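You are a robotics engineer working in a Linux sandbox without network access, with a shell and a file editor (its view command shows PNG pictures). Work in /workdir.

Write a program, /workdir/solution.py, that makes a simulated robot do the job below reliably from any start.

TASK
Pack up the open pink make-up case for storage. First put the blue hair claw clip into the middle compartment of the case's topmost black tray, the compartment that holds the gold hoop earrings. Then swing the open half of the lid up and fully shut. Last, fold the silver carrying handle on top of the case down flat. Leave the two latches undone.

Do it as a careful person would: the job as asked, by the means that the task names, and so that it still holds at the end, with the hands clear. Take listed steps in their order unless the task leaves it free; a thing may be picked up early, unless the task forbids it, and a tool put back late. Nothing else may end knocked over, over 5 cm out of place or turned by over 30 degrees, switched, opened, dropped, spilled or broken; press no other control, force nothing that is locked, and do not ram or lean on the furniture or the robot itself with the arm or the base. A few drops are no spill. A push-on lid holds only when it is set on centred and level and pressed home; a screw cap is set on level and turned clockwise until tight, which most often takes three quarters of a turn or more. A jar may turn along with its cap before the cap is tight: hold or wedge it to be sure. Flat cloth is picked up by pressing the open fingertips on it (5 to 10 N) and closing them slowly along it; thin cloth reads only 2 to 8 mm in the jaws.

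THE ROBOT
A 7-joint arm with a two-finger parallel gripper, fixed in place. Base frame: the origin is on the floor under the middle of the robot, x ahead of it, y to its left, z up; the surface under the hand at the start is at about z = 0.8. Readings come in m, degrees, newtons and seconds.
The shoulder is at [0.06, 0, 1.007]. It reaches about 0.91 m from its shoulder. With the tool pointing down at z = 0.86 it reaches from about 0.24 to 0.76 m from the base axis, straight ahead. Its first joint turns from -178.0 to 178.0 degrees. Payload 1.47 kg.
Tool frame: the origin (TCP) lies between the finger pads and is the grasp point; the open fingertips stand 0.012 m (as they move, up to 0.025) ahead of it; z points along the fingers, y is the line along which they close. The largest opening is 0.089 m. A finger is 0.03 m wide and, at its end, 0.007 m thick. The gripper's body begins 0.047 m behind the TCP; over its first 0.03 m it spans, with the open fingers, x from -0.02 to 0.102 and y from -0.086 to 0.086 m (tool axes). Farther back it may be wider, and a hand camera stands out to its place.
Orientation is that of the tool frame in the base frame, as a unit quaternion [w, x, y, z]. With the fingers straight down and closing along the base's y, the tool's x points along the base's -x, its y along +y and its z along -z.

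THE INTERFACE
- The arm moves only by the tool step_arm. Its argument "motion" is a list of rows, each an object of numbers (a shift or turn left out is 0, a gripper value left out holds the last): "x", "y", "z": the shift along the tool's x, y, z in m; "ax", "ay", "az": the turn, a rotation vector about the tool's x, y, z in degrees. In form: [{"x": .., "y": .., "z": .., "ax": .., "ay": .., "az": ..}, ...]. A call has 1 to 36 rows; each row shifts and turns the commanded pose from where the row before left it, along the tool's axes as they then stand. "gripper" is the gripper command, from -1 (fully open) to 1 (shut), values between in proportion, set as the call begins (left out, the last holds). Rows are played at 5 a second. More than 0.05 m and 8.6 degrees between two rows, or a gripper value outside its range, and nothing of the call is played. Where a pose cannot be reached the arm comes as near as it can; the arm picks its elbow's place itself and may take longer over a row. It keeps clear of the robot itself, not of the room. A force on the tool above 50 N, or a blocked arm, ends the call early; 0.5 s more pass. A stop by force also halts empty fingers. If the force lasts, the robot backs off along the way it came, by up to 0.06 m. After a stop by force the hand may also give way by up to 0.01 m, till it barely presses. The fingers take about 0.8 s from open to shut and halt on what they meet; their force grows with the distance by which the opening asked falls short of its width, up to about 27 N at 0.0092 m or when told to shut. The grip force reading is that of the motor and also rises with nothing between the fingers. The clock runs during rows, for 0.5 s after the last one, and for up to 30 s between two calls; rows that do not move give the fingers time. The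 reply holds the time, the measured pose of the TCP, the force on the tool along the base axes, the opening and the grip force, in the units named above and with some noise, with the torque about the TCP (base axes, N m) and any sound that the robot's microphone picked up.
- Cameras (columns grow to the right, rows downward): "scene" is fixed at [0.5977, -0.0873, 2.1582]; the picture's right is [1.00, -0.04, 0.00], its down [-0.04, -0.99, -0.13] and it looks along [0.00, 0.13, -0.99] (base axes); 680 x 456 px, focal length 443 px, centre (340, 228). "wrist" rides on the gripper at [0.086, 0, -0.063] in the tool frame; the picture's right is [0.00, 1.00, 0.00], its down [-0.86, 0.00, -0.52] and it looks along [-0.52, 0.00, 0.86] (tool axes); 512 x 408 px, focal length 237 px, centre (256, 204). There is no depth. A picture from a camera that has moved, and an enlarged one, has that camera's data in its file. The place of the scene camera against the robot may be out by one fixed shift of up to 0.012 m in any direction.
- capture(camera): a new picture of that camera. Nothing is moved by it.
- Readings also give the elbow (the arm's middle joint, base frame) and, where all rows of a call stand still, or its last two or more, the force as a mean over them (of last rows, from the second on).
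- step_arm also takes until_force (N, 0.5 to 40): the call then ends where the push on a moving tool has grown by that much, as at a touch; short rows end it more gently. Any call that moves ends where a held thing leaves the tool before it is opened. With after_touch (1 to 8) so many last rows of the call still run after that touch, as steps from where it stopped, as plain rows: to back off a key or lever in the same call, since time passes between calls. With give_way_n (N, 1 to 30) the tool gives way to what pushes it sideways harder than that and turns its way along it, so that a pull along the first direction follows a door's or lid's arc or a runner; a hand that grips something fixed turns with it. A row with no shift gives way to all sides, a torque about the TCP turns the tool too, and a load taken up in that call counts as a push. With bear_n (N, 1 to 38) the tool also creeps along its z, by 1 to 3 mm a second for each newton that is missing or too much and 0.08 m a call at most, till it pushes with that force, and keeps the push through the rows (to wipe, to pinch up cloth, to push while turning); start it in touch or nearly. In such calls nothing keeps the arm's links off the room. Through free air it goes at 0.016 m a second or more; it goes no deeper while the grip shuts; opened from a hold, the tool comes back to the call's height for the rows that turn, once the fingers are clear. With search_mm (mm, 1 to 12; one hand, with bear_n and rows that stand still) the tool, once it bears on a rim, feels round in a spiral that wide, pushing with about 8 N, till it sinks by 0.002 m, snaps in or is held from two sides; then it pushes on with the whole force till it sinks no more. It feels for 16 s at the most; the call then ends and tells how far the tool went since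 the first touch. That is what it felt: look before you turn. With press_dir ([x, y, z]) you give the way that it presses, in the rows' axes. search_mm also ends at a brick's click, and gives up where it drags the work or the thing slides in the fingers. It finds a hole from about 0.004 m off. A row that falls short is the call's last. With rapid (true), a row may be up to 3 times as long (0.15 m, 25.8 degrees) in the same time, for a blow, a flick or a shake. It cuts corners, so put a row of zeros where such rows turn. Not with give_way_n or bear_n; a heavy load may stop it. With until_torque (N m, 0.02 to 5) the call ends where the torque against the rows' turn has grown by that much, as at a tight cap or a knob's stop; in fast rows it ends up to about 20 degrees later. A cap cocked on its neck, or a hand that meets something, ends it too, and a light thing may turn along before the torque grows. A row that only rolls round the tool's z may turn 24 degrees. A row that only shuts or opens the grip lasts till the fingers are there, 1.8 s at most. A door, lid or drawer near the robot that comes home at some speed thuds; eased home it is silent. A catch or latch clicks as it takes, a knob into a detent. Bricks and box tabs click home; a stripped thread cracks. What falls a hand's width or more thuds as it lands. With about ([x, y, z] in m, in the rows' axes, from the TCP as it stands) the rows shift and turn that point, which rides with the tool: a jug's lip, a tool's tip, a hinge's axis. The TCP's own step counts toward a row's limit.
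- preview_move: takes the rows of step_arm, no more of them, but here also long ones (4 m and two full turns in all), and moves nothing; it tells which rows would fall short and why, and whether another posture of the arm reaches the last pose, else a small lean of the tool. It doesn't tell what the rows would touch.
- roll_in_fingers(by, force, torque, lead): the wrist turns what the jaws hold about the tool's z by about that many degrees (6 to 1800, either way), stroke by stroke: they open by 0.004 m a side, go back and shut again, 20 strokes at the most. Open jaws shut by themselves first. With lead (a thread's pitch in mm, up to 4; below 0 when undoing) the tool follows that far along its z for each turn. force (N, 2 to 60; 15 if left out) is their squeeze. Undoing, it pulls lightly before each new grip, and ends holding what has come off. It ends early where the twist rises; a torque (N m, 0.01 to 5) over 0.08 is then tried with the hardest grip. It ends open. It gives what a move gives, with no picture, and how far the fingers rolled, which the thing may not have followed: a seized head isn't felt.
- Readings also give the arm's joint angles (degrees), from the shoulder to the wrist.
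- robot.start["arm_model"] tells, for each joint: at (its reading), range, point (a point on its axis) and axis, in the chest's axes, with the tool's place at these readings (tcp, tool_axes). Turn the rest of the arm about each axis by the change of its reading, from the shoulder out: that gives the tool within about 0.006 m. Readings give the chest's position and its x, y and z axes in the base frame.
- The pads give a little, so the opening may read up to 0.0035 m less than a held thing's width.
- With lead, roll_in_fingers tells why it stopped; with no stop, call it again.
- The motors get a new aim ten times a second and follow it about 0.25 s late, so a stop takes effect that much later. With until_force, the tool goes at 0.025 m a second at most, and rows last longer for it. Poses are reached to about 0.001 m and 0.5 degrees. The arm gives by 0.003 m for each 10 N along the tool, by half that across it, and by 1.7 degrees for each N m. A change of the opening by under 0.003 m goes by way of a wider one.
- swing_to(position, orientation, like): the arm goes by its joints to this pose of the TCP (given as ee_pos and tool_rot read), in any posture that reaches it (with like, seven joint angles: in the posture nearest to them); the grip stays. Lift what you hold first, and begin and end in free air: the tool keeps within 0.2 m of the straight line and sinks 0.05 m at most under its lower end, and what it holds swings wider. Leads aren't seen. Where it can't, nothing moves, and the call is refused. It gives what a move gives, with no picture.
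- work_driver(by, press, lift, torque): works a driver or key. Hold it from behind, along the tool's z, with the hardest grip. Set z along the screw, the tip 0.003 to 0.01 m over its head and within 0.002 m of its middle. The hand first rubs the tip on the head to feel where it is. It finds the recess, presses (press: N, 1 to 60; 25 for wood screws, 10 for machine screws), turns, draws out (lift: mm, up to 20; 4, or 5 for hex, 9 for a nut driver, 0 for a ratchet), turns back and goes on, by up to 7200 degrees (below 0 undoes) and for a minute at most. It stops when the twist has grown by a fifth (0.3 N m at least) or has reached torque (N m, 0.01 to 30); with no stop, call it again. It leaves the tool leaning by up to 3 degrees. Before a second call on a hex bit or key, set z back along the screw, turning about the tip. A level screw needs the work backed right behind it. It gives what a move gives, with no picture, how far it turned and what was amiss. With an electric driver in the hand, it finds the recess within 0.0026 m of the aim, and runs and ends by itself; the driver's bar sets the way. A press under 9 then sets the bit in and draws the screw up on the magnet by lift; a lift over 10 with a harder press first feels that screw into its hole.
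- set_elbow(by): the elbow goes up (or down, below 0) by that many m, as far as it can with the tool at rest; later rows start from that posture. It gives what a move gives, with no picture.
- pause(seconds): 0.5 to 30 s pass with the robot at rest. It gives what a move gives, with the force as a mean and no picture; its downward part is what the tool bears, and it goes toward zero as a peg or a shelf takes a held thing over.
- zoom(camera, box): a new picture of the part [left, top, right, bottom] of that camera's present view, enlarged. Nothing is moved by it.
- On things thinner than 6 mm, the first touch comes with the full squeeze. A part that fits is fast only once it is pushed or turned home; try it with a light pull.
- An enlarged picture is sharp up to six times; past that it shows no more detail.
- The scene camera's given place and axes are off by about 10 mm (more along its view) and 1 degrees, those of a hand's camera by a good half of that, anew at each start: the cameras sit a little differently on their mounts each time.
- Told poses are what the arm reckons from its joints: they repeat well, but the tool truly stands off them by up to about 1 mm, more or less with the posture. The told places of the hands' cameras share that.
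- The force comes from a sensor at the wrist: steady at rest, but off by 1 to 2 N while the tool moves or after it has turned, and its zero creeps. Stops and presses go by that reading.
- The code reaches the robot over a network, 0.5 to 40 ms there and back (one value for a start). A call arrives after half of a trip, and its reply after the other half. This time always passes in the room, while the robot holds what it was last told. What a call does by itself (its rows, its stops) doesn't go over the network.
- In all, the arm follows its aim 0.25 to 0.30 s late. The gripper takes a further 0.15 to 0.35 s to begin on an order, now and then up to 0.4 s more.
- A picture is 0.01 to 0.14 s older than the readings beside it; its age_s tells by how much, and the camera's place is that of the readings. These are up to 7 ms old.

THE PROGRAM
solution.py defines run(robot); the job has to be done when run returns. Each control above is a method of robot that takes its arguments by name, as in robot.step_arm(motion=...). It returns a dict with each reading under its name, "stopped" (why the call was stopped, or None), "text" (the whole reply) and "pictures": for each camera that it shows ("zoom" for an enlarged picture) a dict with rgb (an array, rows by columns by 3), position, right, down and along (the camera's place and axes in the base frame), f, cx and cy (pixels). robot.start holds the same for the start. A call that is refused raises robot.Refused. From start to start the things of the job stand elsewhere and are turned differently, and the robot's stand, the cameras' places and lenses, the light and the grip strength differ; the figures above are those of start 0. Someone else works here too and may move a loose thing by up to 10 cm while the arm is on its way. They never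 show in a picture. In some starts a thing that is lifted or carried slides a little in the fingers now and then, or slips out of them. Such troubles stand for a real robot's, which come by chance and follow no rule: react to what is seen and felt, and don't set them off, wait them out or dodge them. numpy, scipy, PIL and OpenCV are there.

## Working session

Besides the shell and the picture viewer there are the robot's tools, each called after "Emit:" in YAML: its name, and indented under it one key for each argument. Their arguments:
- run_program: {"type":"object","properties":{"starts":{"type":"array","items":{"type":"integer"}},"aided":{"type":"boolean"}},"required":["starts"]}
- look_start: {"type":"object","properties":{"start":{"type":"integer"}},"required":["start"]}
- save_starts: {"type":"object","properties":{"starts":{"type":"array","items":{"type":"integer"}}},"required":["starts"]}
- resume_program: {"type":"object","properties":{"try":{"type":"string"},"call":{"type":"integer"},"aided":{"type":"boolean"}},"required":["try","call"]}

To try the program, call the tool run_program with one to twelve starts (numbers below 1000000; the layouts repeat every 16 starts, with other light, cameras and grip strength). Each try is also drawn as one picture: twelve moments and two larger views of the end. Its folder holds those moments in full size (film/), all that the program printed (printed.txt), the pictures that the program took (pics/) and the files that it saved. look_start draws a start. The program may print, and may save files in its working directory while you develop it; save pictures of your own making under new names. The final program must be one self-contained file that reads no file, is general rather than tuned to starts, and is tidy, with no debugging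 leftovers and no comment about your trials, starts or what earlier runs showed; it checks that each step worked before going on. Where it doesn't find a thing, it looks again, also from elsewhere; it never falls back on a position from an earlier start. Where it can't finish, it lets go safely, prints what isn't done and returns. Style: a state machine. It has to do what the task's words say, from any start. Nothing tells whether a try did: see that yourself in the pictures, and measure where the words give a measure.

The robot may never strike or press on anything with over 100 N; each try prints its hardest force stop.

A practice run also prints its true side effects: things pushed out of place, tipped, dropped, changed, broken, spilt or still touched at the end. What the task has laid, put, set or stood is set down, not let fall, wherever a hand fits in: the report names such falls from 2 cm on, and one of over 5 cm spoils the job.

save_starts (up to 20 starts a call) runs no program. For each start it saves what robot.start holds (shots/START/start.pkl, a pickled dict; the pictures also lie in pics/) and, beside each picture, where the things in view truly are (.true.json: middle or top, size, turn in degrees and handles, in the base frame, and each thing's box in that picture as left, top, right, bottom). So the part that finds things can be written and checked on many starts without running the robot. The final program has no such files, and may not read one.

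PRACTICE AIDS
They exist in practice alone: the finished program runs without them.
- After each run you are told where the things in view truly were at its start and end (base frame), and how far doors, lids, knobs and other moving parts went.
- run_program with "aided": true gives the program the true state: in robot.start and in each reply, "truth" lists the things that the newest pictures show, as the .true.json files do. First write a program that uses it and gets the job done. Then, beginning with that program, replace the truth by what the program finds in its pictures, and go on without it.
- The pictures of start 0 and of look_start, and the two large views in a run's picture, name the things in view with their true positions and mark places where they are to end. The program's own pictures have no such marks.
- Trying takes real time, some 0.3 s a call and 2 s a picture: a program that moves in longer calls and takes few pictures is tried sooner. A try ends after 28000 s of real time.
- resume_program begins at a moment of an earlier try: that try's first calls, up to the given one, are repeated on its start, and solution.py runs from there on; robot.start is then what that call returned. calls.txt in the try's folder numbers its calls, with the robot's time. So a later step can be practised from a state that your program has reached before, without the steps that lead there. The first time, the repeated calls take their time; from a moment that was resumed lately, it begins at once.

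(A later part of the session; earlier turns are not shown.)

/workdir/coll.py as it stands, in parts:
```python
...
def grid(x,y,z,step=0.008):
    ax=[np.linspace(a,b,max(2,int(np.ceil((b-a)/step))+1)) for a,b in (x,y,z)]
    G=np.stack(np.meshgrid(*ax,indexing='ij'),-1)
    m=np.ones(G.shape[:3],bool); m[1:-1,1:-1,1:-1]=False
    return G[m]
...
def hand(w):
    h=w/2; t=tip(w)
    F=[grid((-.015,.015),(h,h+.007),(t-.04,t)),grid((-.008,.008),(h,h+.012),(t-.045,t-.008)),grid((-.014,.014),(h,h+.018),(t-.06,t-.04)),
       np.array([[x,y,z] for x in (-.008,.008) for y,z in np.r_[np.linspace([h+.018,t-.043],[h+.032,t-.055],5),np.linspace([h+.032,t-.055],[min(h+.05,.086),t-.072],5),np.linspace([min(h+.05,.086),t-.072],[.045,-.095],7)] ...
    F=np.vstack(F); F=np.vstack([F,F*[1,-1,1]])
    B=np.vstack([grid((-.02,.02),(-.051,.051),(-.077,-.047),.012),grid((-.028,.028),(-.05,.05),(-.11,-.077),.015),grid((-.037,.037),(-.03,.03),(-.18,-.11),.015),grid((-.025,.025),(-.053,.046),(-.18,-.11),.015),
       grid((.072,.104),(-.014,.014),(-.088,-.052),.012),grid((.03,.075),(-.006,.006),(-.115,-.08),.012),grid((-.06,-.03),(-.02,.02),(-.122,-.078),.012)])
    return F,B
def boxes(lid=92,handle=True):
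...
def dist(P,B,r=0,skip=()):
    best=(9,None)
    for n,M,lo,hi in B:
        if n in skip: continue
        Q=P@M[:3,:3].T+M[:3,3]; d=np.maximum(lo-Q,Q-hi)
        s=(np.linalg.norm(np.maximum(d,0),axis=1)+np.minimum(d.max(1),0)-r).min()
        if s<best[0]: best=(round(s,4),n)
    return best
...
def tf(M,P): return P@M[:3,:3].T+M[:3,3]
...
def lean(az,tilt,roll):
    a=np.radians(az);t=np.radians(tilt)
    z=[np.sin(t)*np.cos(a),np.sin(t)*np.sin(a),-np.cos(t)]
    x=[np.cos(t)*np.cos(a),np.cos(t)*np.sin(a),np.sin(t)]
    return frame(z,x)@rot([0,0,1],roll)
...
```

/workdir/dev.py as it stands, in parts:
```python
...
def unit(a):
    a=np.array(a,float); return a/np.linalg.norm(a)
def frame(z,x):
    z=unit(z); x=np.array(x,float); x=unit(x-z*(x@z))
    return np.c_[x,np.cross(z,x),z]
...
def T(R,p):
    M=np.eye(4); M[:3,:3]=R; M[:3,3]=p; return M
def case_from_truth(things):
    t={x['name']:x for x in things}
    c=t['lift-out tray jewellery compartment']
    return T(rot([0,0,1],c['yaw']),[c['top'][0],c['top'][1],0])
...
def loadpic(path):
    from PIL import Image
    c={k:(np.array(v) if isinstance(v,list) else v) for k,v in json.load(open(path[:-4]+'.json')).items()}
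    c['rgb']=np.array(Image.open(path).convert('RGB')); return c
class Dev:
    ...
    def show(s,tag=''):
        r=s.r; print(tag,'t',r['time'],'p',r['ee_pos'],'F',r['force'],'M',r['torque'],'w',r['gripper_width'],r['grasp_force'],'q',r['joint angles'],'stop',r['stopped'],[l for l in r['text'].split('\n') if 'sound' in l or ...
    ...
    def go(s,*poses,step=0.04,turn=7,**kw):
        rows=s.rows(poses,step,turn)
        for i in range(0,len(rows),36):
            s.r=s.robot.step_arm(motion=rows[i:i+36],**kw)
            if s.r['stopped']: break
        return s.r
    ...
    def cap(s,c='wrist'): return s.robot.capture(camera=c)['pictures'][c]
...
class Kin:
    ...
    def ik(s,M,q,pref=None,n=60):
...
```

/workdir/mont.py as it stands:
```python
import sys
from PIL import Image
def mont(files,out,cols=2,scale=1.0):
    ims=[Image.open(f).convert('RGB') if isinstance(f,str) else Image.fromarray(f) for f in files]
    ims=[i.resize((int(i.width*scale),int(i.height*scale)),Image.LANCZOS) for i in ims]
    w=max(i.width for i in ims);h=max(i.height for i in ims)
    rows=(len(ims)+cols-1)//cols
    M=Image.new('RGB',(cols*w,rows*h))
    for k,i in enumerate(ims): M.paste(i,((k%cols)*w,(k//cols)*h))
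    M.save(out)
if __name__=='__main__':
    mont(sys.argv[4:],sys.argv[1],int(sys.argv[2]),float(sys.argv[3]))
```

Emit:
run_program:
  starts: [0]
  aided: true

```text
start 0: the program ran to its end; ended at 67 s after 62 calls; force stops 0; side effects: none; picture: runs/005_start0/film.png
truly, at the start (base frame, m): hair claw clip middle [0.459, 0.215, 0.816], turned -31.0 degrees; lift-out tray jewellery compartment top [0.722, 0.17, 1.121], turned 0.0 degrees; make-up case plain lid middle [0.722, -0.151, 0.992], turned to 92.0 degrees (shut 0.0, open 92.0); make-up case handle middle [0.722, 0.191, 1.324], turned to 0.0 degrees (shut 0.0, open 88.0); blotting sheet box middle [0.603, 0.136, 1.132], turned -1.0 degrees; make-up case left latch middle [0.582, 0.206, 1.288], turned to 120.0 degrees (shut 0.0, open 120.0); nail gem box middle [0.603, 0.204, 1.132], turned 1.0 degrees; eyeshadow palette lid middle [0.656, 0.108, 1.052], turned to -0.0 degrees (shut 0.0, open 120.0); eyeshadow palette middle [0.656, 0.108, 1.043], turned 1.0 degrees; hoop earring middle [0.727, 0.133, 1.123], turned 10.0 degrees; lift-out tray middle [0.722, 0.17, 1.144], turned 0.0 degrees; hoop earring middle [0.718, 0.201, 1.123], turned -90.0 degrees; earring card middle [0.722, 0.198, 1.121], turned 14.0 degrees; make-up case upper plain-side tray middle [0.722, 0.107, 1.045], slid to 0.0 (shut 0.0, open 0.115); make-up case handle lid middle [0.722, 0.268, 1.14], turned to -0.0 degrees (shut 0.0, open 92.0); make-up case upper handle-side tray middle [0.722, 0.232, 1.045], slid to 0.0 (shut 0.0, open 0.115)
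truly, at the end (base frame, m): hair claw clip middle [0.459, 0.215, 0.816], turned -31.0 degrees; make-up case plain lid middle [0.722, 0.064, 1.141], turned to 2.1 degrees (shut 0.0, open 92.0); make-up case handle middle [0.722, 0.191, 1.324], turned to 0.0 degrees (shut 0.0, open 88.0); eyeshadow palette lid middle [0.656, 0.108, 1.052], turned to -0.0 degrees (shut 0.0, open 120.0); eyeshadow palette middle [0.656, 0.108, 1.043], turned 1.0 degrees; make-up case left latch middle [0.582, 0.206, 1.288], turned to 120.0 degrees (shut 0.0, open 120.0); nail gem box middle [0.603, 0.204, 1.132], turned 1.0 degrees; lift-out tray middle [0.722, 0.17, 1.144], turned 0.0 degrees; make-up case upper plain-side tray middle [0.722, 0.107, 1.045], slid to 0.0 (shut 0.0, open 0.115); earring card middle [0.722, 0.198, 1.121], turned 14.0 degrees; make-up case lower plain-side tray middle [0.722, 0.108, 0.981], slid to 0.0 (shut 0.0, open 0.115); blusher compact lid middle [0.788, 0.108, 1.052], turned to -0.0 degrees (shut 0.0, open 120.0); make-up case handle lid middle [0.722, 0.268, 1.14], turned to -0.0 degrees (shut 0.0, open 92.0); false eyelash pack middle [0.841, 0.17, 1.13], turned 2.0 degrees; make-up case right latch middle [0.862, 0.206, 1.288], turned to 120.0 degrees (shut 0.0, open 120.0); make-up case middle [0.722, 0.168, 0.965], turned 0.0 degrees
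truly, parts that move: make-up case plain lid turns from 0 (shut) to 92 (open) degrees: 92 at the start, 2.1 to 92 on the way, 2.1 at the end; make-up case handle turns from 0 (shut) to 88 (open) degrees: 0 at the start, 0 to 0 on the way, 0 at the end; make-up case left latch turns from 0 (shut) to 120 (open) degrees: 120 at the start, 120 to 120 on the way, 120 at the end; eyeshadow palette lid turns from 0 (shut) to 120 (open) degrees: -0 at the start, -0 to -0 on the way, -0 at the end; make-up case upper plain-side tray slides from 0 (shut) to 115 (open) mm: 0 at the start, 0 to 0 on the way, 0 at the end; make-up case handle lid turns from 0 (shut) to 92 (open) degrees: -0 at the start, -0 to -0 on the way, -0 at the end; make-up case upper handle-side tray slides from 0 (shut) to 115 (open) mm: 0 at the start, 0 to 0 on the way, 0 at the end; make-up case right latch turns from 0 (shut) to 120 (open) degrees: 120 at the start, 120 to 120 on the way, 120 at the end
, -0.192, 1.0702] F [-0.3, -0.4, -3.3] M [-0.01, 0.02, 0.06] w 0.0 19.4 q [60.4, -55.5, -74.9, 156.1, 11.8, -42.3, -61.1] stop None []
50 t 42.9 p [0.5351, -0.1708, 1.107] F [0.6, -1.1, -0.7] M [0.02, 0.01, 0.09] w 0.0 19.3 q [55.6, -50.2, -64.4, 155.7, 18.4, -39.1, -57.6] stop None []
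40 t 45.4 p [0.5352, -0.1407, 1.1406] F [0.3, -2.2, 0.3] M [0.04, 0.08, 0.16] w 0.0 19.2 q [50.5, -44.3, -52.5, 154.6, 26.6, -37.1, -54.7] stop None []
{'plain lid': 40.3, 'handle': 0.0, 'left latch': 120.0}
back t 48.1 p [0.5349, -0.1477, 1.1337] F [-0.1, -2.6, -0.9] M [0.03, 0.07, 0.12] w 0.0 19.0 q [51.9, -45.8, -55.2, 154.9, 25.2, -37.6, -55.9] stop None []
{'plain lid': 42.6, 'handle': 0.0, 'left latch': 120.0}
30 t 50.5 p [0.5348, -0.1055, 1.1682] F [0.4, -1.1, 0.6] M [0.05, 0.09, 0.17] w 0.0 19.6 q [45.9, -40.0, -40.4, 152.9, 36.3, -35.6, -53.8] stop None []
25 t 52.4 p [0.5351, -0.0854, 1.1801] F [0.2, -1.1, 0.5] M [0.04, 0.07, 0.12] w 0.0 19.3 q [44.7, -38.0, -34.6, 151.3, 42.9, -35.8, -55.9] stop None []
20 t 54.3 p [0.5349, -0.0651, 1.1877] F [-0.3, -1.9, 0.6] M [0.04, 0.07, 0.12] w 0.0 19.6 q [43.3, -35.8, -29.5, 150.2, 47.3, -36.2, -55.9] stop None []
{'plain lid': 19.7, 'handle': 0.0, 'left latch': 120.0}
back t 56.9 p [0.5352, -0.0746, 1.1864] F [0.6, -1.5, 0.3] M [0.05, 0.07, 0.22] w 0.0 19.6 q [44.0, -37.0, -32.2, 150.8, 44.3, -36.2, -54.7] stop None []
{'plain lid': 19.7, 'handle': 0.0, 'left latch': 120.0}
16 t 58.8 p [0.5348, -0.0477, 1.1956] F [0.6, -1.0, 0.6] M [0.04, 0.11, 0.13] w 0.0 19.3 q [41.5, -34.2, -24.7, 148.9, 51.4, -36.1, -56.4] stop None []
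12 t 60.8 p [0.5357, -0.0303, 1.2001] F [0.3, -1.0, 0.4] M [0.04, 0.06, 0.14] w 0.0 19.4 q [42.5, -32.3, -22.1, 147.3, 55.5, -37.8, -57.3] stop None []
{'plain lid': 11.4, 'handle': 0.0, 'left latch': 120.0}
8 t 62.7 p [0.5348, -0.0125, 1.2044] F [0.4, -1.2, 0.8] M [0.05, 0.13, 0.17] w 0.0 19.1 q [42.0, -31.0, -18.7, 146.1, 58.8, -38.3, -58.5] stop None []
{'plain lid': 7.2, 'handle': 0.0, 'left latch': 120.0}
5 t 64.5 p [0.5352, 0.0011, 1.2066] F [0.5, -1.2, -0.1] M [0.04, 0.0, 0.17] w 0.0 19.1 q [42.3, -29.1, -16.8, 145.2, 60.2, -40.3, -57.5] stop None []
3 t 66.2 p [0.5341, 0.0106, 1.2072] F [0.2, -1.0, 0.3] M [0.03, 0.06, 0.15] w 0.0 19.6 q [42.2, -28.7, -15.2, 144.4, 62.6, -40.0, -58.4] stop None []
{'plain lid': 2.1, 'handle': 0.0, 'left latch': 120.0}
 t 67.1 p [0.5353, -0.0198, 1.2061] F [0.5, -0.9, 0.4] M [0.04, 0.1, 0.12] w 0.0 19.6 q [42.2, -31.4, -19.7, 145.8, 59.0, -38.2, -59.4] stop None []
```

```bash
cd /workdir; head -20 runs/005_start0/printed.txt | cut -c1-220; P=runs/005_start0/pics; python3 mont.py /tmp/m.png 2 1 $(ls $P/*zoom.png | head -3) $(ls $P/*scene.png | tail -1)
```

```text
 t 3.5 p [0.42, -0.0, 1.3303] F [0.4, -0.3, 0.3] M [0.04, 0.08, 0.02] w 0.0888 0.0 q [0.2, -36.5, -0.1, 102.9, -0.3, 76.7, 0.1] stop None []
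 t 9.3 p [0.5999, -0.087, 1.4695] F [1.3, -0.3, 1.1] M [0.02, 0.21, 0.04] w 0.0488 0.0 q [31.4, -19.9, -32.7, 94.7, -6.1, 23.5, -94.6] stop None []
 t 10.6 p [0.6795, -0.0866, 1.4698] F [1.2, -1.1, 0.9] M [0.01, 0.13, 0.15] w 0.0488 0.0 q [59.4, -5.5, -61.8, 87.9, 26.4, 5.8, -121.3] stop None []
 t 13.8 p [0.6801, -0.0873, 1.4702] F [1.6, -0.5, 0.6] M [0.0, 0.09, 0.05] w 0.0488 0.1 q [80.3, -16.3, -78.9, 88.4, -24.9, 4.2, -159.9] stop None []
 t 19.6 p [0.4484, -0.099, 1.3302] F [0.5, -0.6, 0.8] M [0.04, 0.14, 0.08] w 0.0488 0.0 q [-2.0, -51.3, -10.5, 135.8, 14.3, 23.9, -23.2] stop None []
 t 25.0 p [0.4726, -0.2186, 0.9163] F [0.7, -1.0, 1.0] M [0.04, 0.14, 0.14] w 0.0 19.5 q [55.7, -77.5, -109.2, 163.4, -20.4, -44.6, -74.2] stop None []
 t 25.9 p [0.5354, -0.2187, 0.9169] F [0.5, -0.4, -0.1] M [0.01, 0.01, 0.05] w 0.0 19.5 q [70.5, -79.5, -106.5, 153.4, -13.4, -48.8, -75.4] stop None []
92 t 28.0 p [0.5346, -0.2178, 0.9361] F [0.4, -0.8, 0.3] M [0.03, 0.06, 0.12] w 0.0 19.5 q [69.9, -76.5, -103.1, 154.5, -10.1, -49.1, -73.4] stop None []
89 t 29.8 p [0.5345, -0.2196, 0.9483] F [-0.2, 0.7, -3.6] M [-0.01, 0.02, 0.1] w 0.0 19.4 q [68.7, -74.5, -101.1, 154.7, -8.9, -47.6, -72.6] stop None []
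85 t 31.7 p [0.5347, -0.2189, 0.9669] F [-0.2, -1.5, -2.2] M [0.03, 0.06, 0.1] w 0.0 19.5 q [67.7, -71.5, -97.6, 155.2, -6.1, -46.8, -70.7] stop None []
80 t 33.6 p [0.5352, -0.2177, 0.987] F [-0.2, 0.4, -2.7] M [0.0, 0.05, 0.09] w 0.0 19.1 q [66.8, -68.1, -93.8, 155.5, -2.8, -46.5, -68.7] stop None []
70 t 35.7 p [0.5352, -0.2091, 1.0304] F [0.1, -0.4, -2.0] M [0.01, 0.09, 0.13] w 0.0 19.4 q [63.1, -61.7, -84.7, 156.0, 3.6, -43.2, -64.0] stop None []
{'plain lid': 70.1, 'handle': 0.0}
back t 38.5 p [0.5348, -0.2137, 1.0194] F [0.8, -3.0, -1.8] M [0.04, 0.07, 0.1] w 0.0 19.3 q [63.8, -63.0, -87.2, 155.8, 1.6, -43.6, -65.0] stop None []
{'plain lid': 72.8, 'handle': 0.0}
60 t 40.8 p [0.5356, -0.192, 1.0702] F [-0.3, -0.4, -3.3] M [-0.01, 0.02, 0.06] w 0.0 19.4 q [60.4, -55.5, -74.9, 156.1, 11.8, -42.3, -61.1] stop None []
50 t 42.9 p [0.5351, -0.1708, 1.107] F [0.6, -1.1, -0.7] M [0.02, 0.01, 0.09] w 0.0 19.3 q [55.6, -50.2, -64.4, 155.7, 18.4, -39.1, -57.6] stop None []
40 t 45.4 p [0.5352, -0.1407, 1.1406] F [0.3, -2.2, 0.3] M [0.04, 0.08, 0.16] w 0.0 19.2 q [50.5, -44.3, -52.5, 154.6, 26.6, -37.1, -54.7] stop None []
{'plain lid': 40.3, 'handle': 0.0, 'left latch': 120.0}
back t 48.1 p [0.5349, -0.1477, 1.1337] F [-0.1, -2.6, -0.9] M [0.03, 0.07, 0.12] w 0.0 19.0 q [51.9, -45.8, -55.2, 154.9, 25.2, -37.6, -55.9] stop None []
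```

View /tmp/m.png

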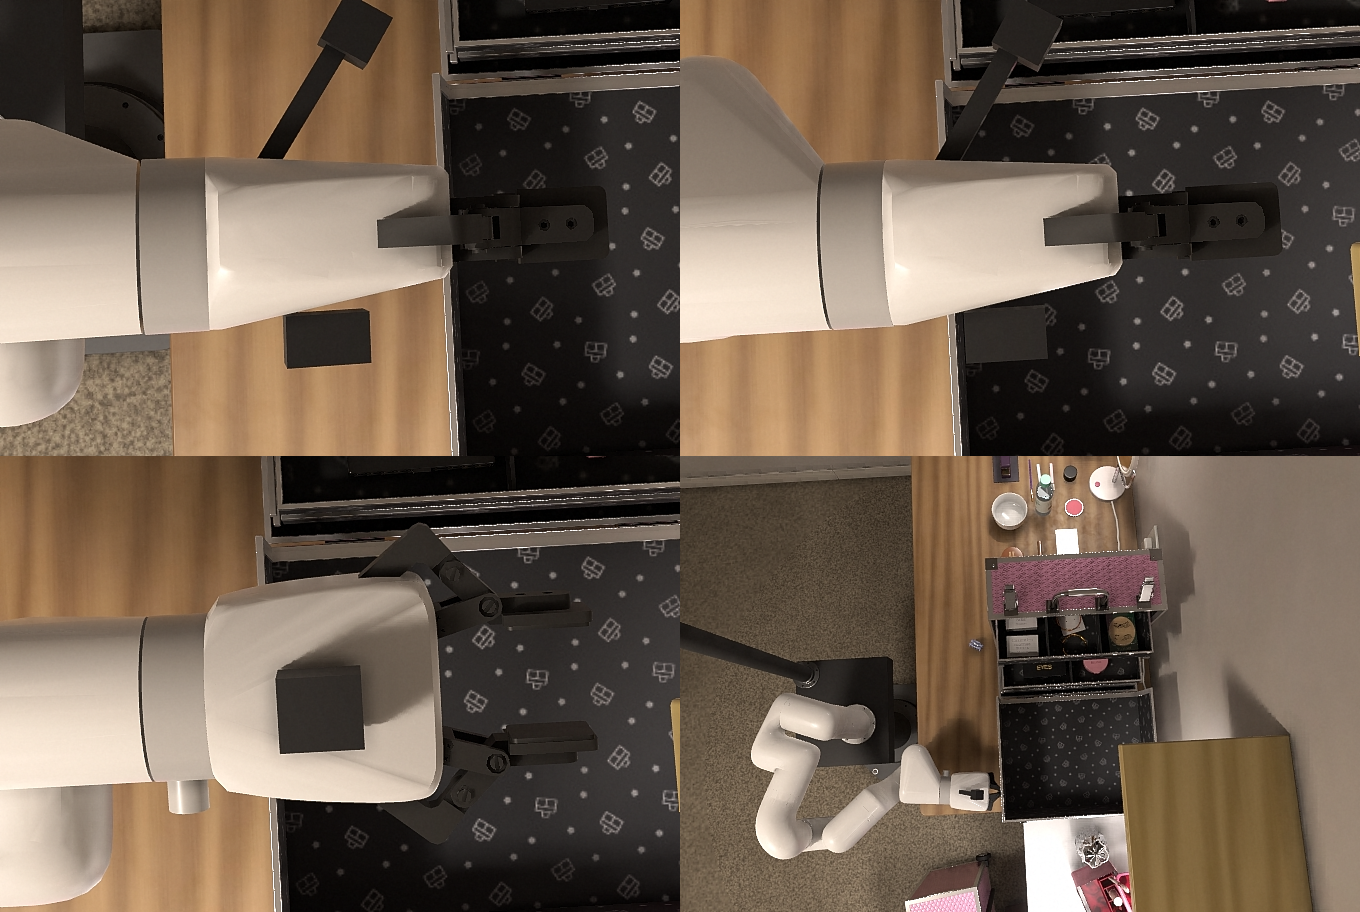

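```bash
cd /workdir; python3 - <<'EOF'
s=open('coll.py').read()
a=s.index("    B=np.vstack([grid((-.02,.02),(-.051"); b=s.index("    return F,B")
s=s[:a]+"""    th=np.linspace(0,2*np.pi,40,endpoint=False); rings=[]
    for z in np.r_[np.linspace(-.047,-.15,15),-.16,-.17,-.18]:
        ax,ay,n=[np.interp(-z,[.047,.06,.10,.15,.151],v) for v in ([.019,.022,.029,.0375,.0375],[.047,.051,.05,.044,.0375],[5,5,4,2.5,2])]
        r=(np.abs(np.cos(th)/ax)**n+np.abs(np.sin(th)/ay)**n)**(-1/n)
        rings.append(np.c_[r*np.cos(th),r*np.sin(th),np.full(40,z)])
    B=np.vstack(rings+[grid((.072,.106),(-.014,.014),(-.11,-.055),.007),np.array([[x,y,z+dz] for x,z in np.linspace([.03,-.13],[.08,-.10],10) for y in(-.006,.006) for dz in(-.007,.007)]),grid((-.059,-.033),(-.018,.018),(-.125,-.087),.007),grid((-.008,.008),(-.053,-.04),(-.172,-.155))])
"""+s[b:]
open('coll.py','w').write(s)
EOF
cat > /tmp/t.py <<'EOF'
import sys; sys.path.insert(0,'/workdir')
from coll import *
from scipy.optimize import differential_evolution as de
B=[b for b in boxes() if b[0] in('near','far','rim','end','back','roof','latch','handle')]
SH=[np.array([-.662,-.17,1.007]),np.array([-.68,-.078,1.007]),np.array([-.612,-.27,1.007])]
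def reach(M):
    z=M[:3,2]; j7=M[:3,3]-0.247*z; o=0
    for s in SH:
        d=s-j7; n=unit(d-z*(d@z)); o=max(o,np.linalg.norm(j7+0.076*n-s))
    return o
for w in (0.034,0.048):
 F,H=hand(w); A=np.vstack([F,H])
 for hz in (0.035,0.045,0.052):
    for rr in ((-45,70),(70,250)):
      def MM(x): return T(lean(x[0],x[4],x[1]),[x[2]/1000,x[3]/1000,1.121+hz])
      def f(x):
        M=MM(x); return -dist(tf(M,A),B)[0]+max(0,reach(M)-0.632)
      r=de(f,[(-10,75),rr,(-20,35),(-55,0),(15,60)],seed=1,popsize=12,maxiter=45,polish=False,tol=0)
      M=MM(r.x); P=tf(M,A)
      print(w,hz,round(-r.fun*1000,1),r.x.round().astype(int),{b[0]:int(1000*dist(P,[b])[0]) for b in B[:6]},round(reach(M),3),flush=True)
EOF
time python3 /tmp/t.py
```

```text
0.034 0.035 -1.0 [41 25 21 -4 46] {'near': 1, 'far': 0, 'rim': -1, 'end': 89, 'back': 34, 'roof': 3} 0.575
0.034 0.035 9.2 [ 60 180  10 -13  38] {'near': 9, 'far': 9, 'rim': 9, 'end': 110, 'back': 44, 'roof': 9} 0.632
0.034 0.045 4.7 [ 31   5 -12 -19  46] {'near': 5, 'far': 30, 'rim': 4, 'end': 51, 'back': 41, 'roof': 4} 0.54
0.034 0.045 13.9 [ 60 177   6 -16  39] {'near': 13, 'far': 14, 'rim': 13, 'end': 105, 'back': 47, 'roof': 16} 0.631
0.034 0.052 12.2 [ 72  -3   9 -18  58] {'near': 12, 'far': 12, 'rim': 12, 'end': 112, 'back': 50, 'roof': 18} 0.631
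0.034 0.052 17.0 [ 60 174   3 -17  39] {'near': 17, 'far': 17, 'rim': 17, 'end': 102, 'back': 49, 'roof': 21} 0.631
0.048 0.035 4.0 [  0   0  -8 -55  42] {'near': 8, 'far': 35, 'rim': 4, 'end': 40, 'back': 48, 'roof': 5} 0.531
0.048 0.035 6.9 [ 58 181   7 -13  36] {'near': 7, 'far': 6, 'rim': 6, 'end': 101, 'back': 41, 'roof': 7} 0.631
0.048 0.045 4.0 [  0   0  -1 -55  40] {'near': 21, 'far': 28, 'rim': 4, 'end': 53, 'back': 47, 'roof': 4} 0.551
0.048 0.045 10.4 [ 58 179   3 -15  36] {'near': 10, 'far': 10, 'rim': 10, 'end': 96, 'back': 44, 'roof': 14} 0.632
0.048 0.052 10.8 [ 74   0   4 -15  58] {'near': 10, 'far': 10, 'rim': 10, 'end': 102, 'back': 47, 'roof': 18} 0.632
0.048 0.052 12.2 [ 54 178   2 -18  35] {'near': 12, 'far': 12, 'rim': 12, 'end': 95, 'back': 46, 'roof': 12} 0.631
real	0m31.879s
user	0m31.969s
sys	0m0.048s
```

```bash
cd /workdir; cat >> dev.py <<'EOF'
def aim(az,tilt,yaw):
    a=np.radians(az); y=np.radians(yaw)
    return Rot.from_rotvec(np.radians(tilt)*np.array([np.sin(a),-np.cos(a),0])).as_matrix()@frame([0,0,-1],[np.cos(y),np.sin(y),0])
def unaim(R):
    z=R[:,2]; tilt=np.degrees(np.arccos(np.clip(-z[2],-1,1))); az=np.degrees(np.arctan2(z[1],z[0]))
    x=(aim(az,tilt,0).T@R)[:,0]
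    return np.array([tilt*np.cos(np.radians(az)),tilt*np.sin(np.radians(az)),-np.degrees(np.arctan2(x[1],x[0]))])
def between(A,B,wind=0,step=0.04,turn=7):
    a=unaim(A[:3,:3]);b=unaim(B[:3,:3]); b[2]=a[2]+(b[2]-a[2]+180)%360-180+360*wind
    n=int(max(1,np.ceil(np.linalg.norm(B[:3,3]-A[:3,3])/step),np.ceil(np.linalg.norm(b-a)/turn*1.15)))
    out=[]
    for t in np.linspace(0,1,n+1)[1:]:
        c=a+(b-a)*t
        out.append(T(aim(np.degrees(np.arctan2(c[1],c[0])),np.hypot(c[0],c[1]),c[2]),A[:3,3]+(B[:3,3]-A[:3,3])*t))
    return out
def simulate(k,q,poses):
    err=0;Q=[]
    for M in poses:
        q,e=k.ik(M,q,n=8); err=max(err,e);Q.append(q)
    return np.array(Q),err
def travel(d,k,B):
    q=np.radians(d.r['joint angles']); best=None
    for w in (0,-1,1):
        P=between(d.pose,B,w); Q,e=simulate(k,q,P); c=e*100+np.abs(Q[:,6]).max()*0.1+np.abs(Q[-1,6])*.3+0.1*abs(w)
        if best is None or c<best[0]: best=(c,P,Q,e)
    d.go(*best[1],turn=8.5,step=0.049); print('   predicted',np.degrees(best[2][-1]).round(1),round(best[3],4)); d.show()
EOF
cat > solution.py <<'EOF'
import sys; sys.path.insert(0,'/workdir')
from coll import *
def run(robot):
    d=Dev(robot); C=case_from_truth(robot.start['truth']); k=Kin(robot.start)
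    p=d.pose; p[:3,3]=[0.27,p[1,3]*.6,1.33]
    d.go(p); d.show(); d.cap('scene')
    d.r=robot.set_elbow(by=0.3); d.show()
    for p,o in [([-0.36,-0.08,1.30],(0,25,180)),([-0.33,-0.10,1.12],(0,25,180)),([-0.33,-0.08,1.32],(0,50,90)),([-0.30,-0.06,1.38],(0,62,0)),([-0.32,-0.1,1.22],(0,55,0)),([-0.2,-0.2,1.36],(35,50,35))]:
        travel(d,k,C@T(aim(*o),p)); d.cap()
    d.cap('scene')
EOF
```

```text
(no output)
```

Emit:
run_program:
  starts: [9,10]
  aided: true

```text
start 9: the program ran to its end; ended at 18 s after 16 calls; force stops 0; side effects: none; picture: runs/006_start9/film.png
truly, at the start (base frame, m): hair claw clip middle [0.367, 0.099, 0.816], turned -163.0 degrees; lift-out tray jewellery compartment top [0.622, 0.17, 1.121], turned 0.0 degrees; make-up case plain lid middle [0.622, -0.151, 0.992], turned to 92.0 degrees (shut 0.0, open 92.0); make-up case handle middle [0.622, 0.191, 1.324], turned to 0.0 degrees (shut 0.0, open 88.0); blotting sheet box middle [0.503, 0.136, 1.132], turned -1.0 degrees; make-up case left latch middle [0.482, 0.206, 1.288], turned to 120.0 degrees (shut 0.0, open 120.0); nail gem box middle [0.503, 0.204, 1.132], turned 1.0 degrees; eyeshadow palette lid middle [0.556, 0.108, 1.052], turned to -0.0 degrees (shut 0.0, open 120.0); eyeshadow palette middle [0.556, 0.108, 1.043], turned 1.0 degrees; hoop earring middle [0.627, 0.133, 1.123], turned 10.0 degrees; lift-out tray middle [0.622, 0.17, 1.144], turned 0.0 degrees; hoop earring middle [0.618, 0.201, 1.123], turned -90.0 degrees; earring card middle [0.622, 0.198, 1.121], turned 14.0 degrees; make-up case upper plain-side tray middle [0.622, 0.107, 1.045], slid to 0.0 (shut 0.0, open 0.115); make-up case handle lid middle [0.622, 0.268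, 1.14], turned to -0.0 degrees (shut 0.0, open 92.0); blusher compact lid middle [0.688, 0.108, 1.052], turned to -0.0 degrees (shut 0.0, open 120.0)
truly, at the end (base frame, m): hair claw clip middle [0.367, 0.099, 0.816], turned -163.0 degrees; lift-out tray jewellery compartment top [0.622, 0.17, 1.121], turned 0.0 degrees; make-up case plain lid middle [0.622, -0.151, 0.992], turned to 92.0 degrees (shut 0.0, open 92.0); make-up case handle middle [0.622, 0.191, 1.324], turned to 0.0 degrees (shut 0.0, open 88.0); make-up case left latch middle [0.482, 0.206, 1.288], turned to 120.0 degrees (shut 0.0, open 120.0); blotting sheet box middle [0.503, 0.136, 1.132], turned -1.0 degrees; nail gem box middle [0.503, 0.204, 1.132], turned 1.0 degrees; hoop earring middle [0.627, 0.133, 1.123], turned 10.0 degrees; lift-out tray middle [0.622, 0.17, 1.144], turned 0.0 degrees; eyeshadow palette lid middle [0.556, 0.108, 1.052], turned to -0.0 degrees (shut 0.0, open 120.0); eyeshadow palette middle [0.556, 0.108, 1.043], turned 1.0 degrees; hoop earring middle [0.618, 0.201, 1.123], turned -90.0 degrees; earring card middle [0.622, 0.198, 1.121], turned 14.0 degrees; make-up case upper plain-side tray middle [0.622, 0.107, 1.045], slid to 0.0 (shut 0.0, open 0.115); make-up case right latch middle [0.762, 0.206, 1.288], turned to 120.0 degrees (shut 0.0, open 120.0); make-up case handle lid middle [0.622, 0.268, 1.14], turned to -0.0 degrees (shut 0.0, open 92.0)
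truly, parts that move: make-up case plain lid turns from 0 (shut) to 92 (open) degrees: 92 at the start, 92 to 92 on the way, 92 at the end; make-up case handle turns from 0 (shut) to 88 (open) degrees: 0 at the start, 0 to 0 on the way, 0 at the end; make-up case left latch turns from 0 (shut) to 120 (open) degrees: 120 at the start, 120 to 120 on the way, 120 at the end; eyeshadow palette lid turns from 0 (shut) to 120 (open) degrees: -0 at the start, -0 to -0 on the way, -0 at the end; make-up case upper plain-side tray slides from 0 (shut) to 115 (open) mm: 0 at the start, 0 to 0 on the way, 0 at the end; make-up case handle lid turns from 0 (shut) to 92 (open) degrees: -0 at the start, -0 to -0 on the way, -0 at the end; blusher compact lid turns from 0 (shut) to 120 (open) degrees: -0 at the start, -0 to -0 on the way, -0 at the end; hair claw jaw turns from 0 (shut) to 50 (open) degrees: -0 at the start, -0 to -0 on the way, -0 at the end
 t 1.6 p [0.2697, 0.0355, 1.3302] F [-0.3, 0.0, 0.2] M [0.0, -0.04, 0.0] w 0.0889 0.0 q [91.4, -36.0, -27.0, 71.2, -24.3, 139.1, -129.8] stop None []
 t 2.9 p [0.2695, 0.0361, 1.3299] F [-0.2, -0.2, -0.2] M [0.02, -0.03, 0.0] w 0.0889 0.1 q [63.7, -29.2, -22.1, 72.8, -14.7, 133.8, -146.1] stop None []
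   predicted [  61.6  -47.8   -4.   102.9  -25.6  109.1 -133.3] 0.0
 t 4.6 p [0.2624, 0.0905, 1.3002] F [0.8, 0.1, 0.1] M [0.01, 0.09, 0.0] w 0.0889 0.1 q [61.5, -47.5, -4.0, 102.7, -25.5, 109.2, -133.2] stop None []
   predicted [  61.7  -69.1  -12.5  142.9  -32.1   90.  -128.8] 0.0
 t 6.3 p [0.2916, 0.069, 1.1191] F [0.2, -0.2, -0.3] M [0.02, 0.02, 0.01] w 0.0889 0.0 q [61.1, -69.3, -12.4, 143.2, -31.9, 89.7, -129.1] stop None []
   predicted [ 30.1 -61.3   6.3 121.5 -21.3  77.2 -58.1] 0.0
 t 10.2 p [0.2927, 0.0919, 1.3212] F [-0.3, -0.7, 0.1] M [0.06, -0.02, 0.08] w 0.0889 0.2 q [29.7, -60.7, 6.6, 120.9, -21.0, 77.4, -58.4] stop None []
   predicted [  0.4 -61.7  13.6 119.5  -0.4  60.3  14. ] 0.0
 t 14.0 p [0.322, 0.1096, 1.3791] F [0.3, -0.8, 0.9] M [0.05, 0.14, 0.13] w 0.0889 0.1 q [0.5, -62.1, 13.5, 120.1, -0.4, 59.8, 13.9] stop None []
   predicted [  5.7 -81.7  10.4 148.9   0.1  58.3  12.5] 0.0
 t 15.7 p [0.3016, 0.0698, 1.2202] F [0.5, -0.6, 1.5] M [0.07, 0.23, 0.1] w 0.0889 0.2 q [5.9, -81.6, 10.3, 148.8, 0.0, 58.4, 12.3] stop None []
   predicted [ 34.2 -43.5 -28.6 101.7   3.8  72.9 -30.2] 0.0
 t 18.0 p [0.422, -0.0306, 1.3601] F [0.0, -0.1, 0.9] M [-0.06, 0.08, 0.02] w 0.0889 0.0 q [34.7, -43.7, -28.6, 101.7, 3.1, 72.9, -29.7] stop None []

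start 10: the program ran to its end; ended at 18 s after 16 calls; force stops 0; side effects: none; picture: runs/006_start10/film.png
truly, at the start (base frame, m): hair claw clip middle [0.487, -0.072, 0.816], turned -58.0 degrees; lift-out tray jewellery compartment top [0.595, -0.426, 1.121], turned -45.0 degrees; make-up case plain lid middle [0.368, -0.653, 0.992], turned to 92.0 degrees (shut 0.0, open 92.0); make-up case handle middle [0.61, -0.411, 1.324], turned to 0.0 degrees (shut 0.0, open 88.0); make-up case left latch middle [0.522, -0.301, 1.288], turned to 120.0 degrees (shut 0.0, open 120.0)
truly, at the end (base frame, m): hair claw clip middle [0.487, -0.072, 0.816], turned -58.0 degrees; lift-out tray jewellery compartment top [0.595, -0.426, 1.121], turned -45.0 degrees; make-up case plain lid middle [0.368, -0.653, 0.992], turned to 92.0 degrees (shut 0.0, open 92.0); make-up case handle middle [0.61, -0.411, 1.324], turned to 0.0 degrees (shut 0.0, open 88.0); make-up case left latch middle [0.522, -0.301, 1.288], turned to 120.0 degrees (shut 0.0, open 120.0); blotting sheet box middle [0.487, -0.366, 1.132], turned -46.0 degrees; nail gem box middle [0.535, -0.317, 1.132], turned -44.0 degrees; hoop earring middle [0.573, -0.455, 1.123], turned -35.0 degrees; lift-out tray middle [0.595, -0.426, 1.144], turned -45.0 degrees; eyeshadow palette lid middle [0.505, -0.423, 1.052], turned to -0.0 degrees (shut 0.0, open 120.0); eyeshadow palette middle [0.505, -0.423, 1.043], turned -44.0 degrees; hoop earring middle [0.614, -0.401, 1.123], turned -135.0 degrees; earring card middle [0.615, -0.406, 1.121], turned -31.0 degrees; make-up case upper plain-side tray middle [0.551, -0.47, 1.045], slid to 0.0 (shut 0.0, open 0.115); make-up case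 right latch middle [0.72, -0.499, 1.288], turned to 120.0 degrees (shut 0.0, open 120.0); make-up case handle lid middle [0.665, -0.356, 1.14], turned to -0.0 degrees (shut 0.0, open 92.0)
truly, parts that move: make-up case plain lid turns from 0 (shut) to 92 (open) degrees: 92 at the start, 92 to 92 on the way, 92 at the end; make-up case handle turns from 0 (shut) to 88 (open) degrees: 0 at the start, 0 to 0 on the way, 0 at the end; make-up case left latch turns from 0 (shut) to 120 (open) degrees: 120 at the start, 120 to 120 on the way, 120 at the end; eyeshadow palette lid turns from 0 (shut) to 120 (open) degrees: -0 at the start, -0 to -0 on the way, -0 at the end; make-up case handle lid turns from 0 (shut) to 92 (open) degrees: -0 at the start, -0 to -0 on the way, -0 at the end; make-up case upper plain-side tray slides from 0 (shut) to 115 (open) mm: 0 at the start, 0 to 0 on the way, 0 at the end; make-up case lower plain-side tray slides from 0 (shut) to 115 (open) mm: 0 at the start, 0 to 0 on the way, 0 at the end; make-up case right latch turns from 0 (shut) to 120 (open) degrees: 120 at the start, 120 to 120 on the way, 120 at the end
 t 1.1 p [0.2699, 0.0515, 1.3296] F [-0.2, -0.5, -0.1] M [0.05, -0.03, 0.0] w 0.0889 0.0 q [52.9, -26.8, -17.3, 73.5, -10.3, 131.5, -149.6] stop None []
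 t 2.0 p [0.2699, 0.0512, 1.3295] F [0.1, -0.3, 0.0] M [0.04, 0.02, 0.0] w 0.0889 0.0 q [52.9, -26.6, -17.4, 73.4, -10.4, 131.7, -149.7] stop None []
   predicted [  37.9  -51.4  -24.6   96.5  -45.4  111.6 -140.1] 0.0
 t 4.6 p [0.2838, -0.2279, 1.3008] F [-0.5, -0.4, 0.0] M [0.07, -0.03, -0.02] w 0.0889 0.1 q [37.0, -51.0, -24.7, 96.4, -44.8, 111.1, -140.8] stop None []
   predicted [  32.4  -73.4  -35.5  132.2  -56.    95.6 -135.1] 0.0
 t 6.2 p [0.2917, -0.2632, 1.119] F [-0.3, -0.6, 0.5] M [0.13, 0.03, -0.03] w 0.0889 0.1 q [33.4, -74.0, -35.6, 132.2, -56.6, 96.3, -134.7] stop None []
   predicted [ 17.1 -58.9 -19.2 116.9 -50.5  79.6 -53.3] 0.0
 t 10.1 p [0.3048, -0.2494, 1.321] F [-0.7, -0.9, -0.1] M [0.13, -0.02, 0.01] w 0.0889 0.0 q [16.8, -58.6, -19.2, 116.6, -50.4, 79.6, -53.2] stop None []
   predicted [ -1.6 -49.8 -15.5 115.2 -42.4  57.8  30.9] 0.0
 t 13.9 p [0.3407, -0.2554, 1.3796] F [-0.4, -1.0, -0.1] M [0.09, -0.02, 0.05] w 0.0889 0.0 q [-2.2, -49.8, -15.3, 115.5, -41.9, 57.2, 30.6] stop None []
   predicted [ -6.8 -66.5 -22.4 142.5 -46.4  52.1  31.1] 0.0
 t 15.6 p [0.2964, -0.2707, 1.22] F [-0.5, -0.9, 0.4] M [0.12, 0.02, 0.02] w 0.0889 0.1 q [-6.1, -67.0, -22.6, 142.4, -47.2, 52.7, 31.2] stop None []
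   predicted [ 38.4 -49.4 -53.8  76.1 -28.2  80.4 -22.4] 0.0001
 t 18.0 p [0.3124, -0.4265, 1.3595] F [0.0, -0.2, 0.0] M [0.02, 0.02, -0.08] w 0.0889 0.0 q [38.6, -49.0, -54.1, 75.7, -28.1, 80.7, -22.4] stop None []
```

```bash
cd /workdir; ls; python3 mont.py /tmp/m.png 3 0.9 $(ls runs/006_start9/pics/*wrist.png | tail -6) $(ls runs/006_start10/pics/*wrist.png | tail -6 | head -3)
```

```text
__pycache__
coll.py
dev.py
mont.py
pics
runs
shots
solution.py
start0
wire.py
```

View /tmp/m.png

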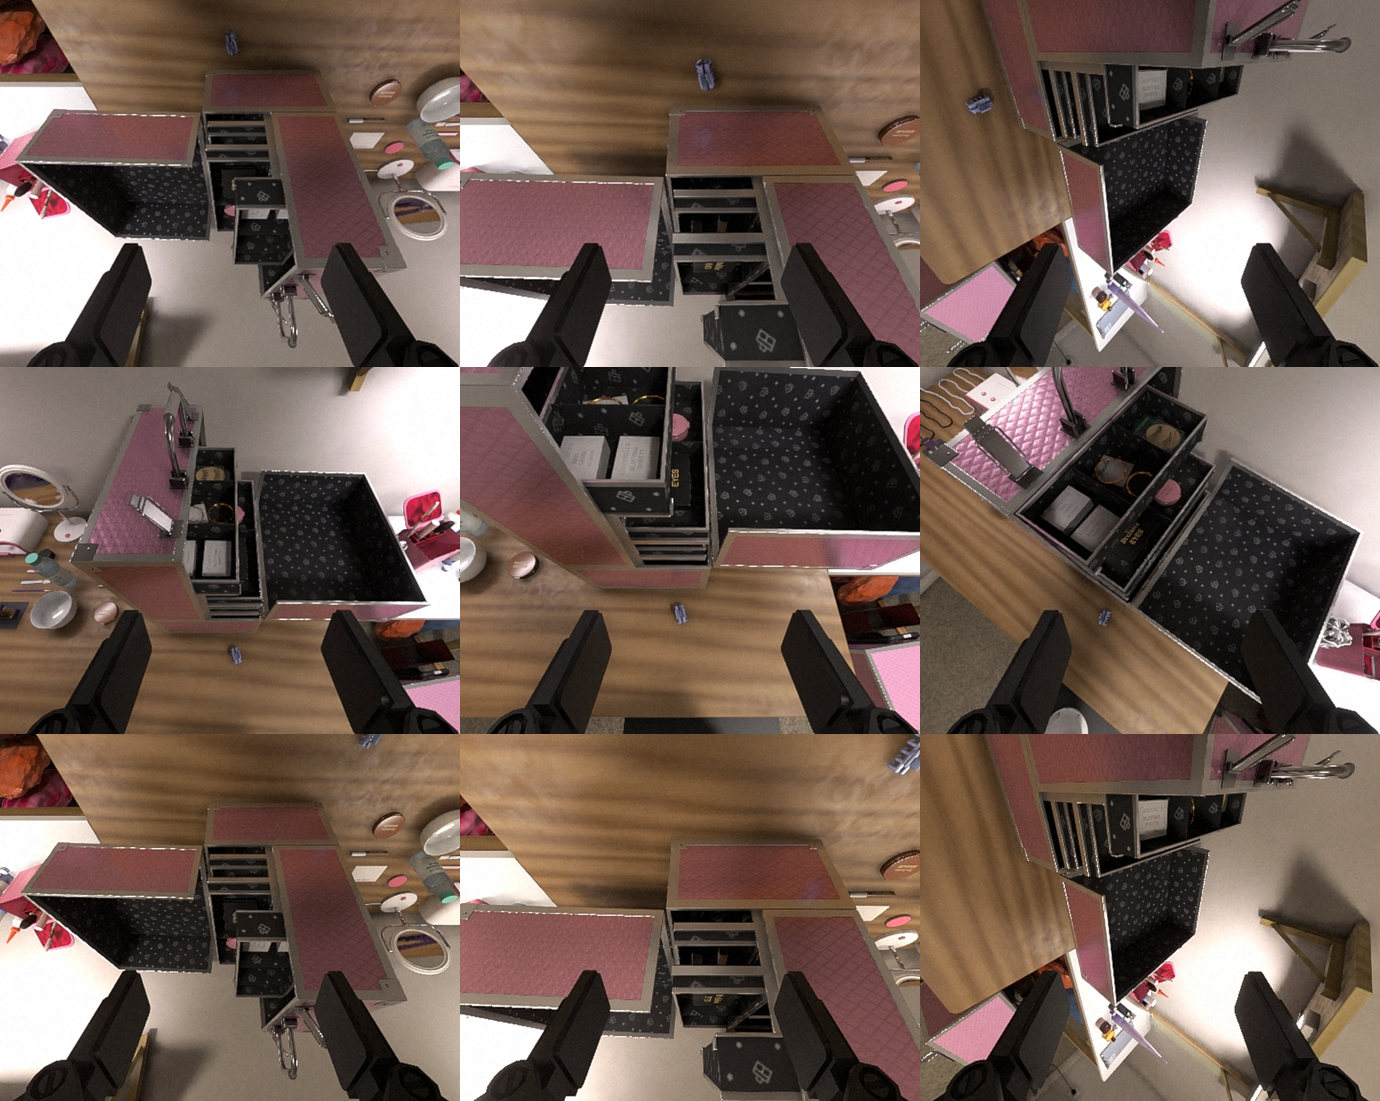

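```bash
cd /workdir; cat > /tmp/t.py <<'EOF'
import sys; sys.path.insert(0,'/workdir')
from dev import *; import cv2
from mont import mont
def pink(rgb):
    f=cv2.GaussianBlur(rgb.astype(np.float32),(0,0),0.8); return (f[...,0]+f[...,2]-2*f[...,1])/(f.sum(2)/3+20)
fs=sorted(glob.glob('runs/006_start9/pics/*wrist.png'))[1:]+['runs/004_start0/pics/018_wrist.png','shots/3/pics/000_wrist.png','shots/9/pics/000_scene.png']
mont([cv2.applyColorMap(np.clip(pink(loadpic(f)['rgb'])*200+60,0,255).astype(np.uint8),cv2.COLORMAP_TURBO)[:408,:512,::-1].copy() for f in fs],'/tmp/m.png',3,0.8)
EOF
python3 /tmp/t.py
```

```text
(no output)
```

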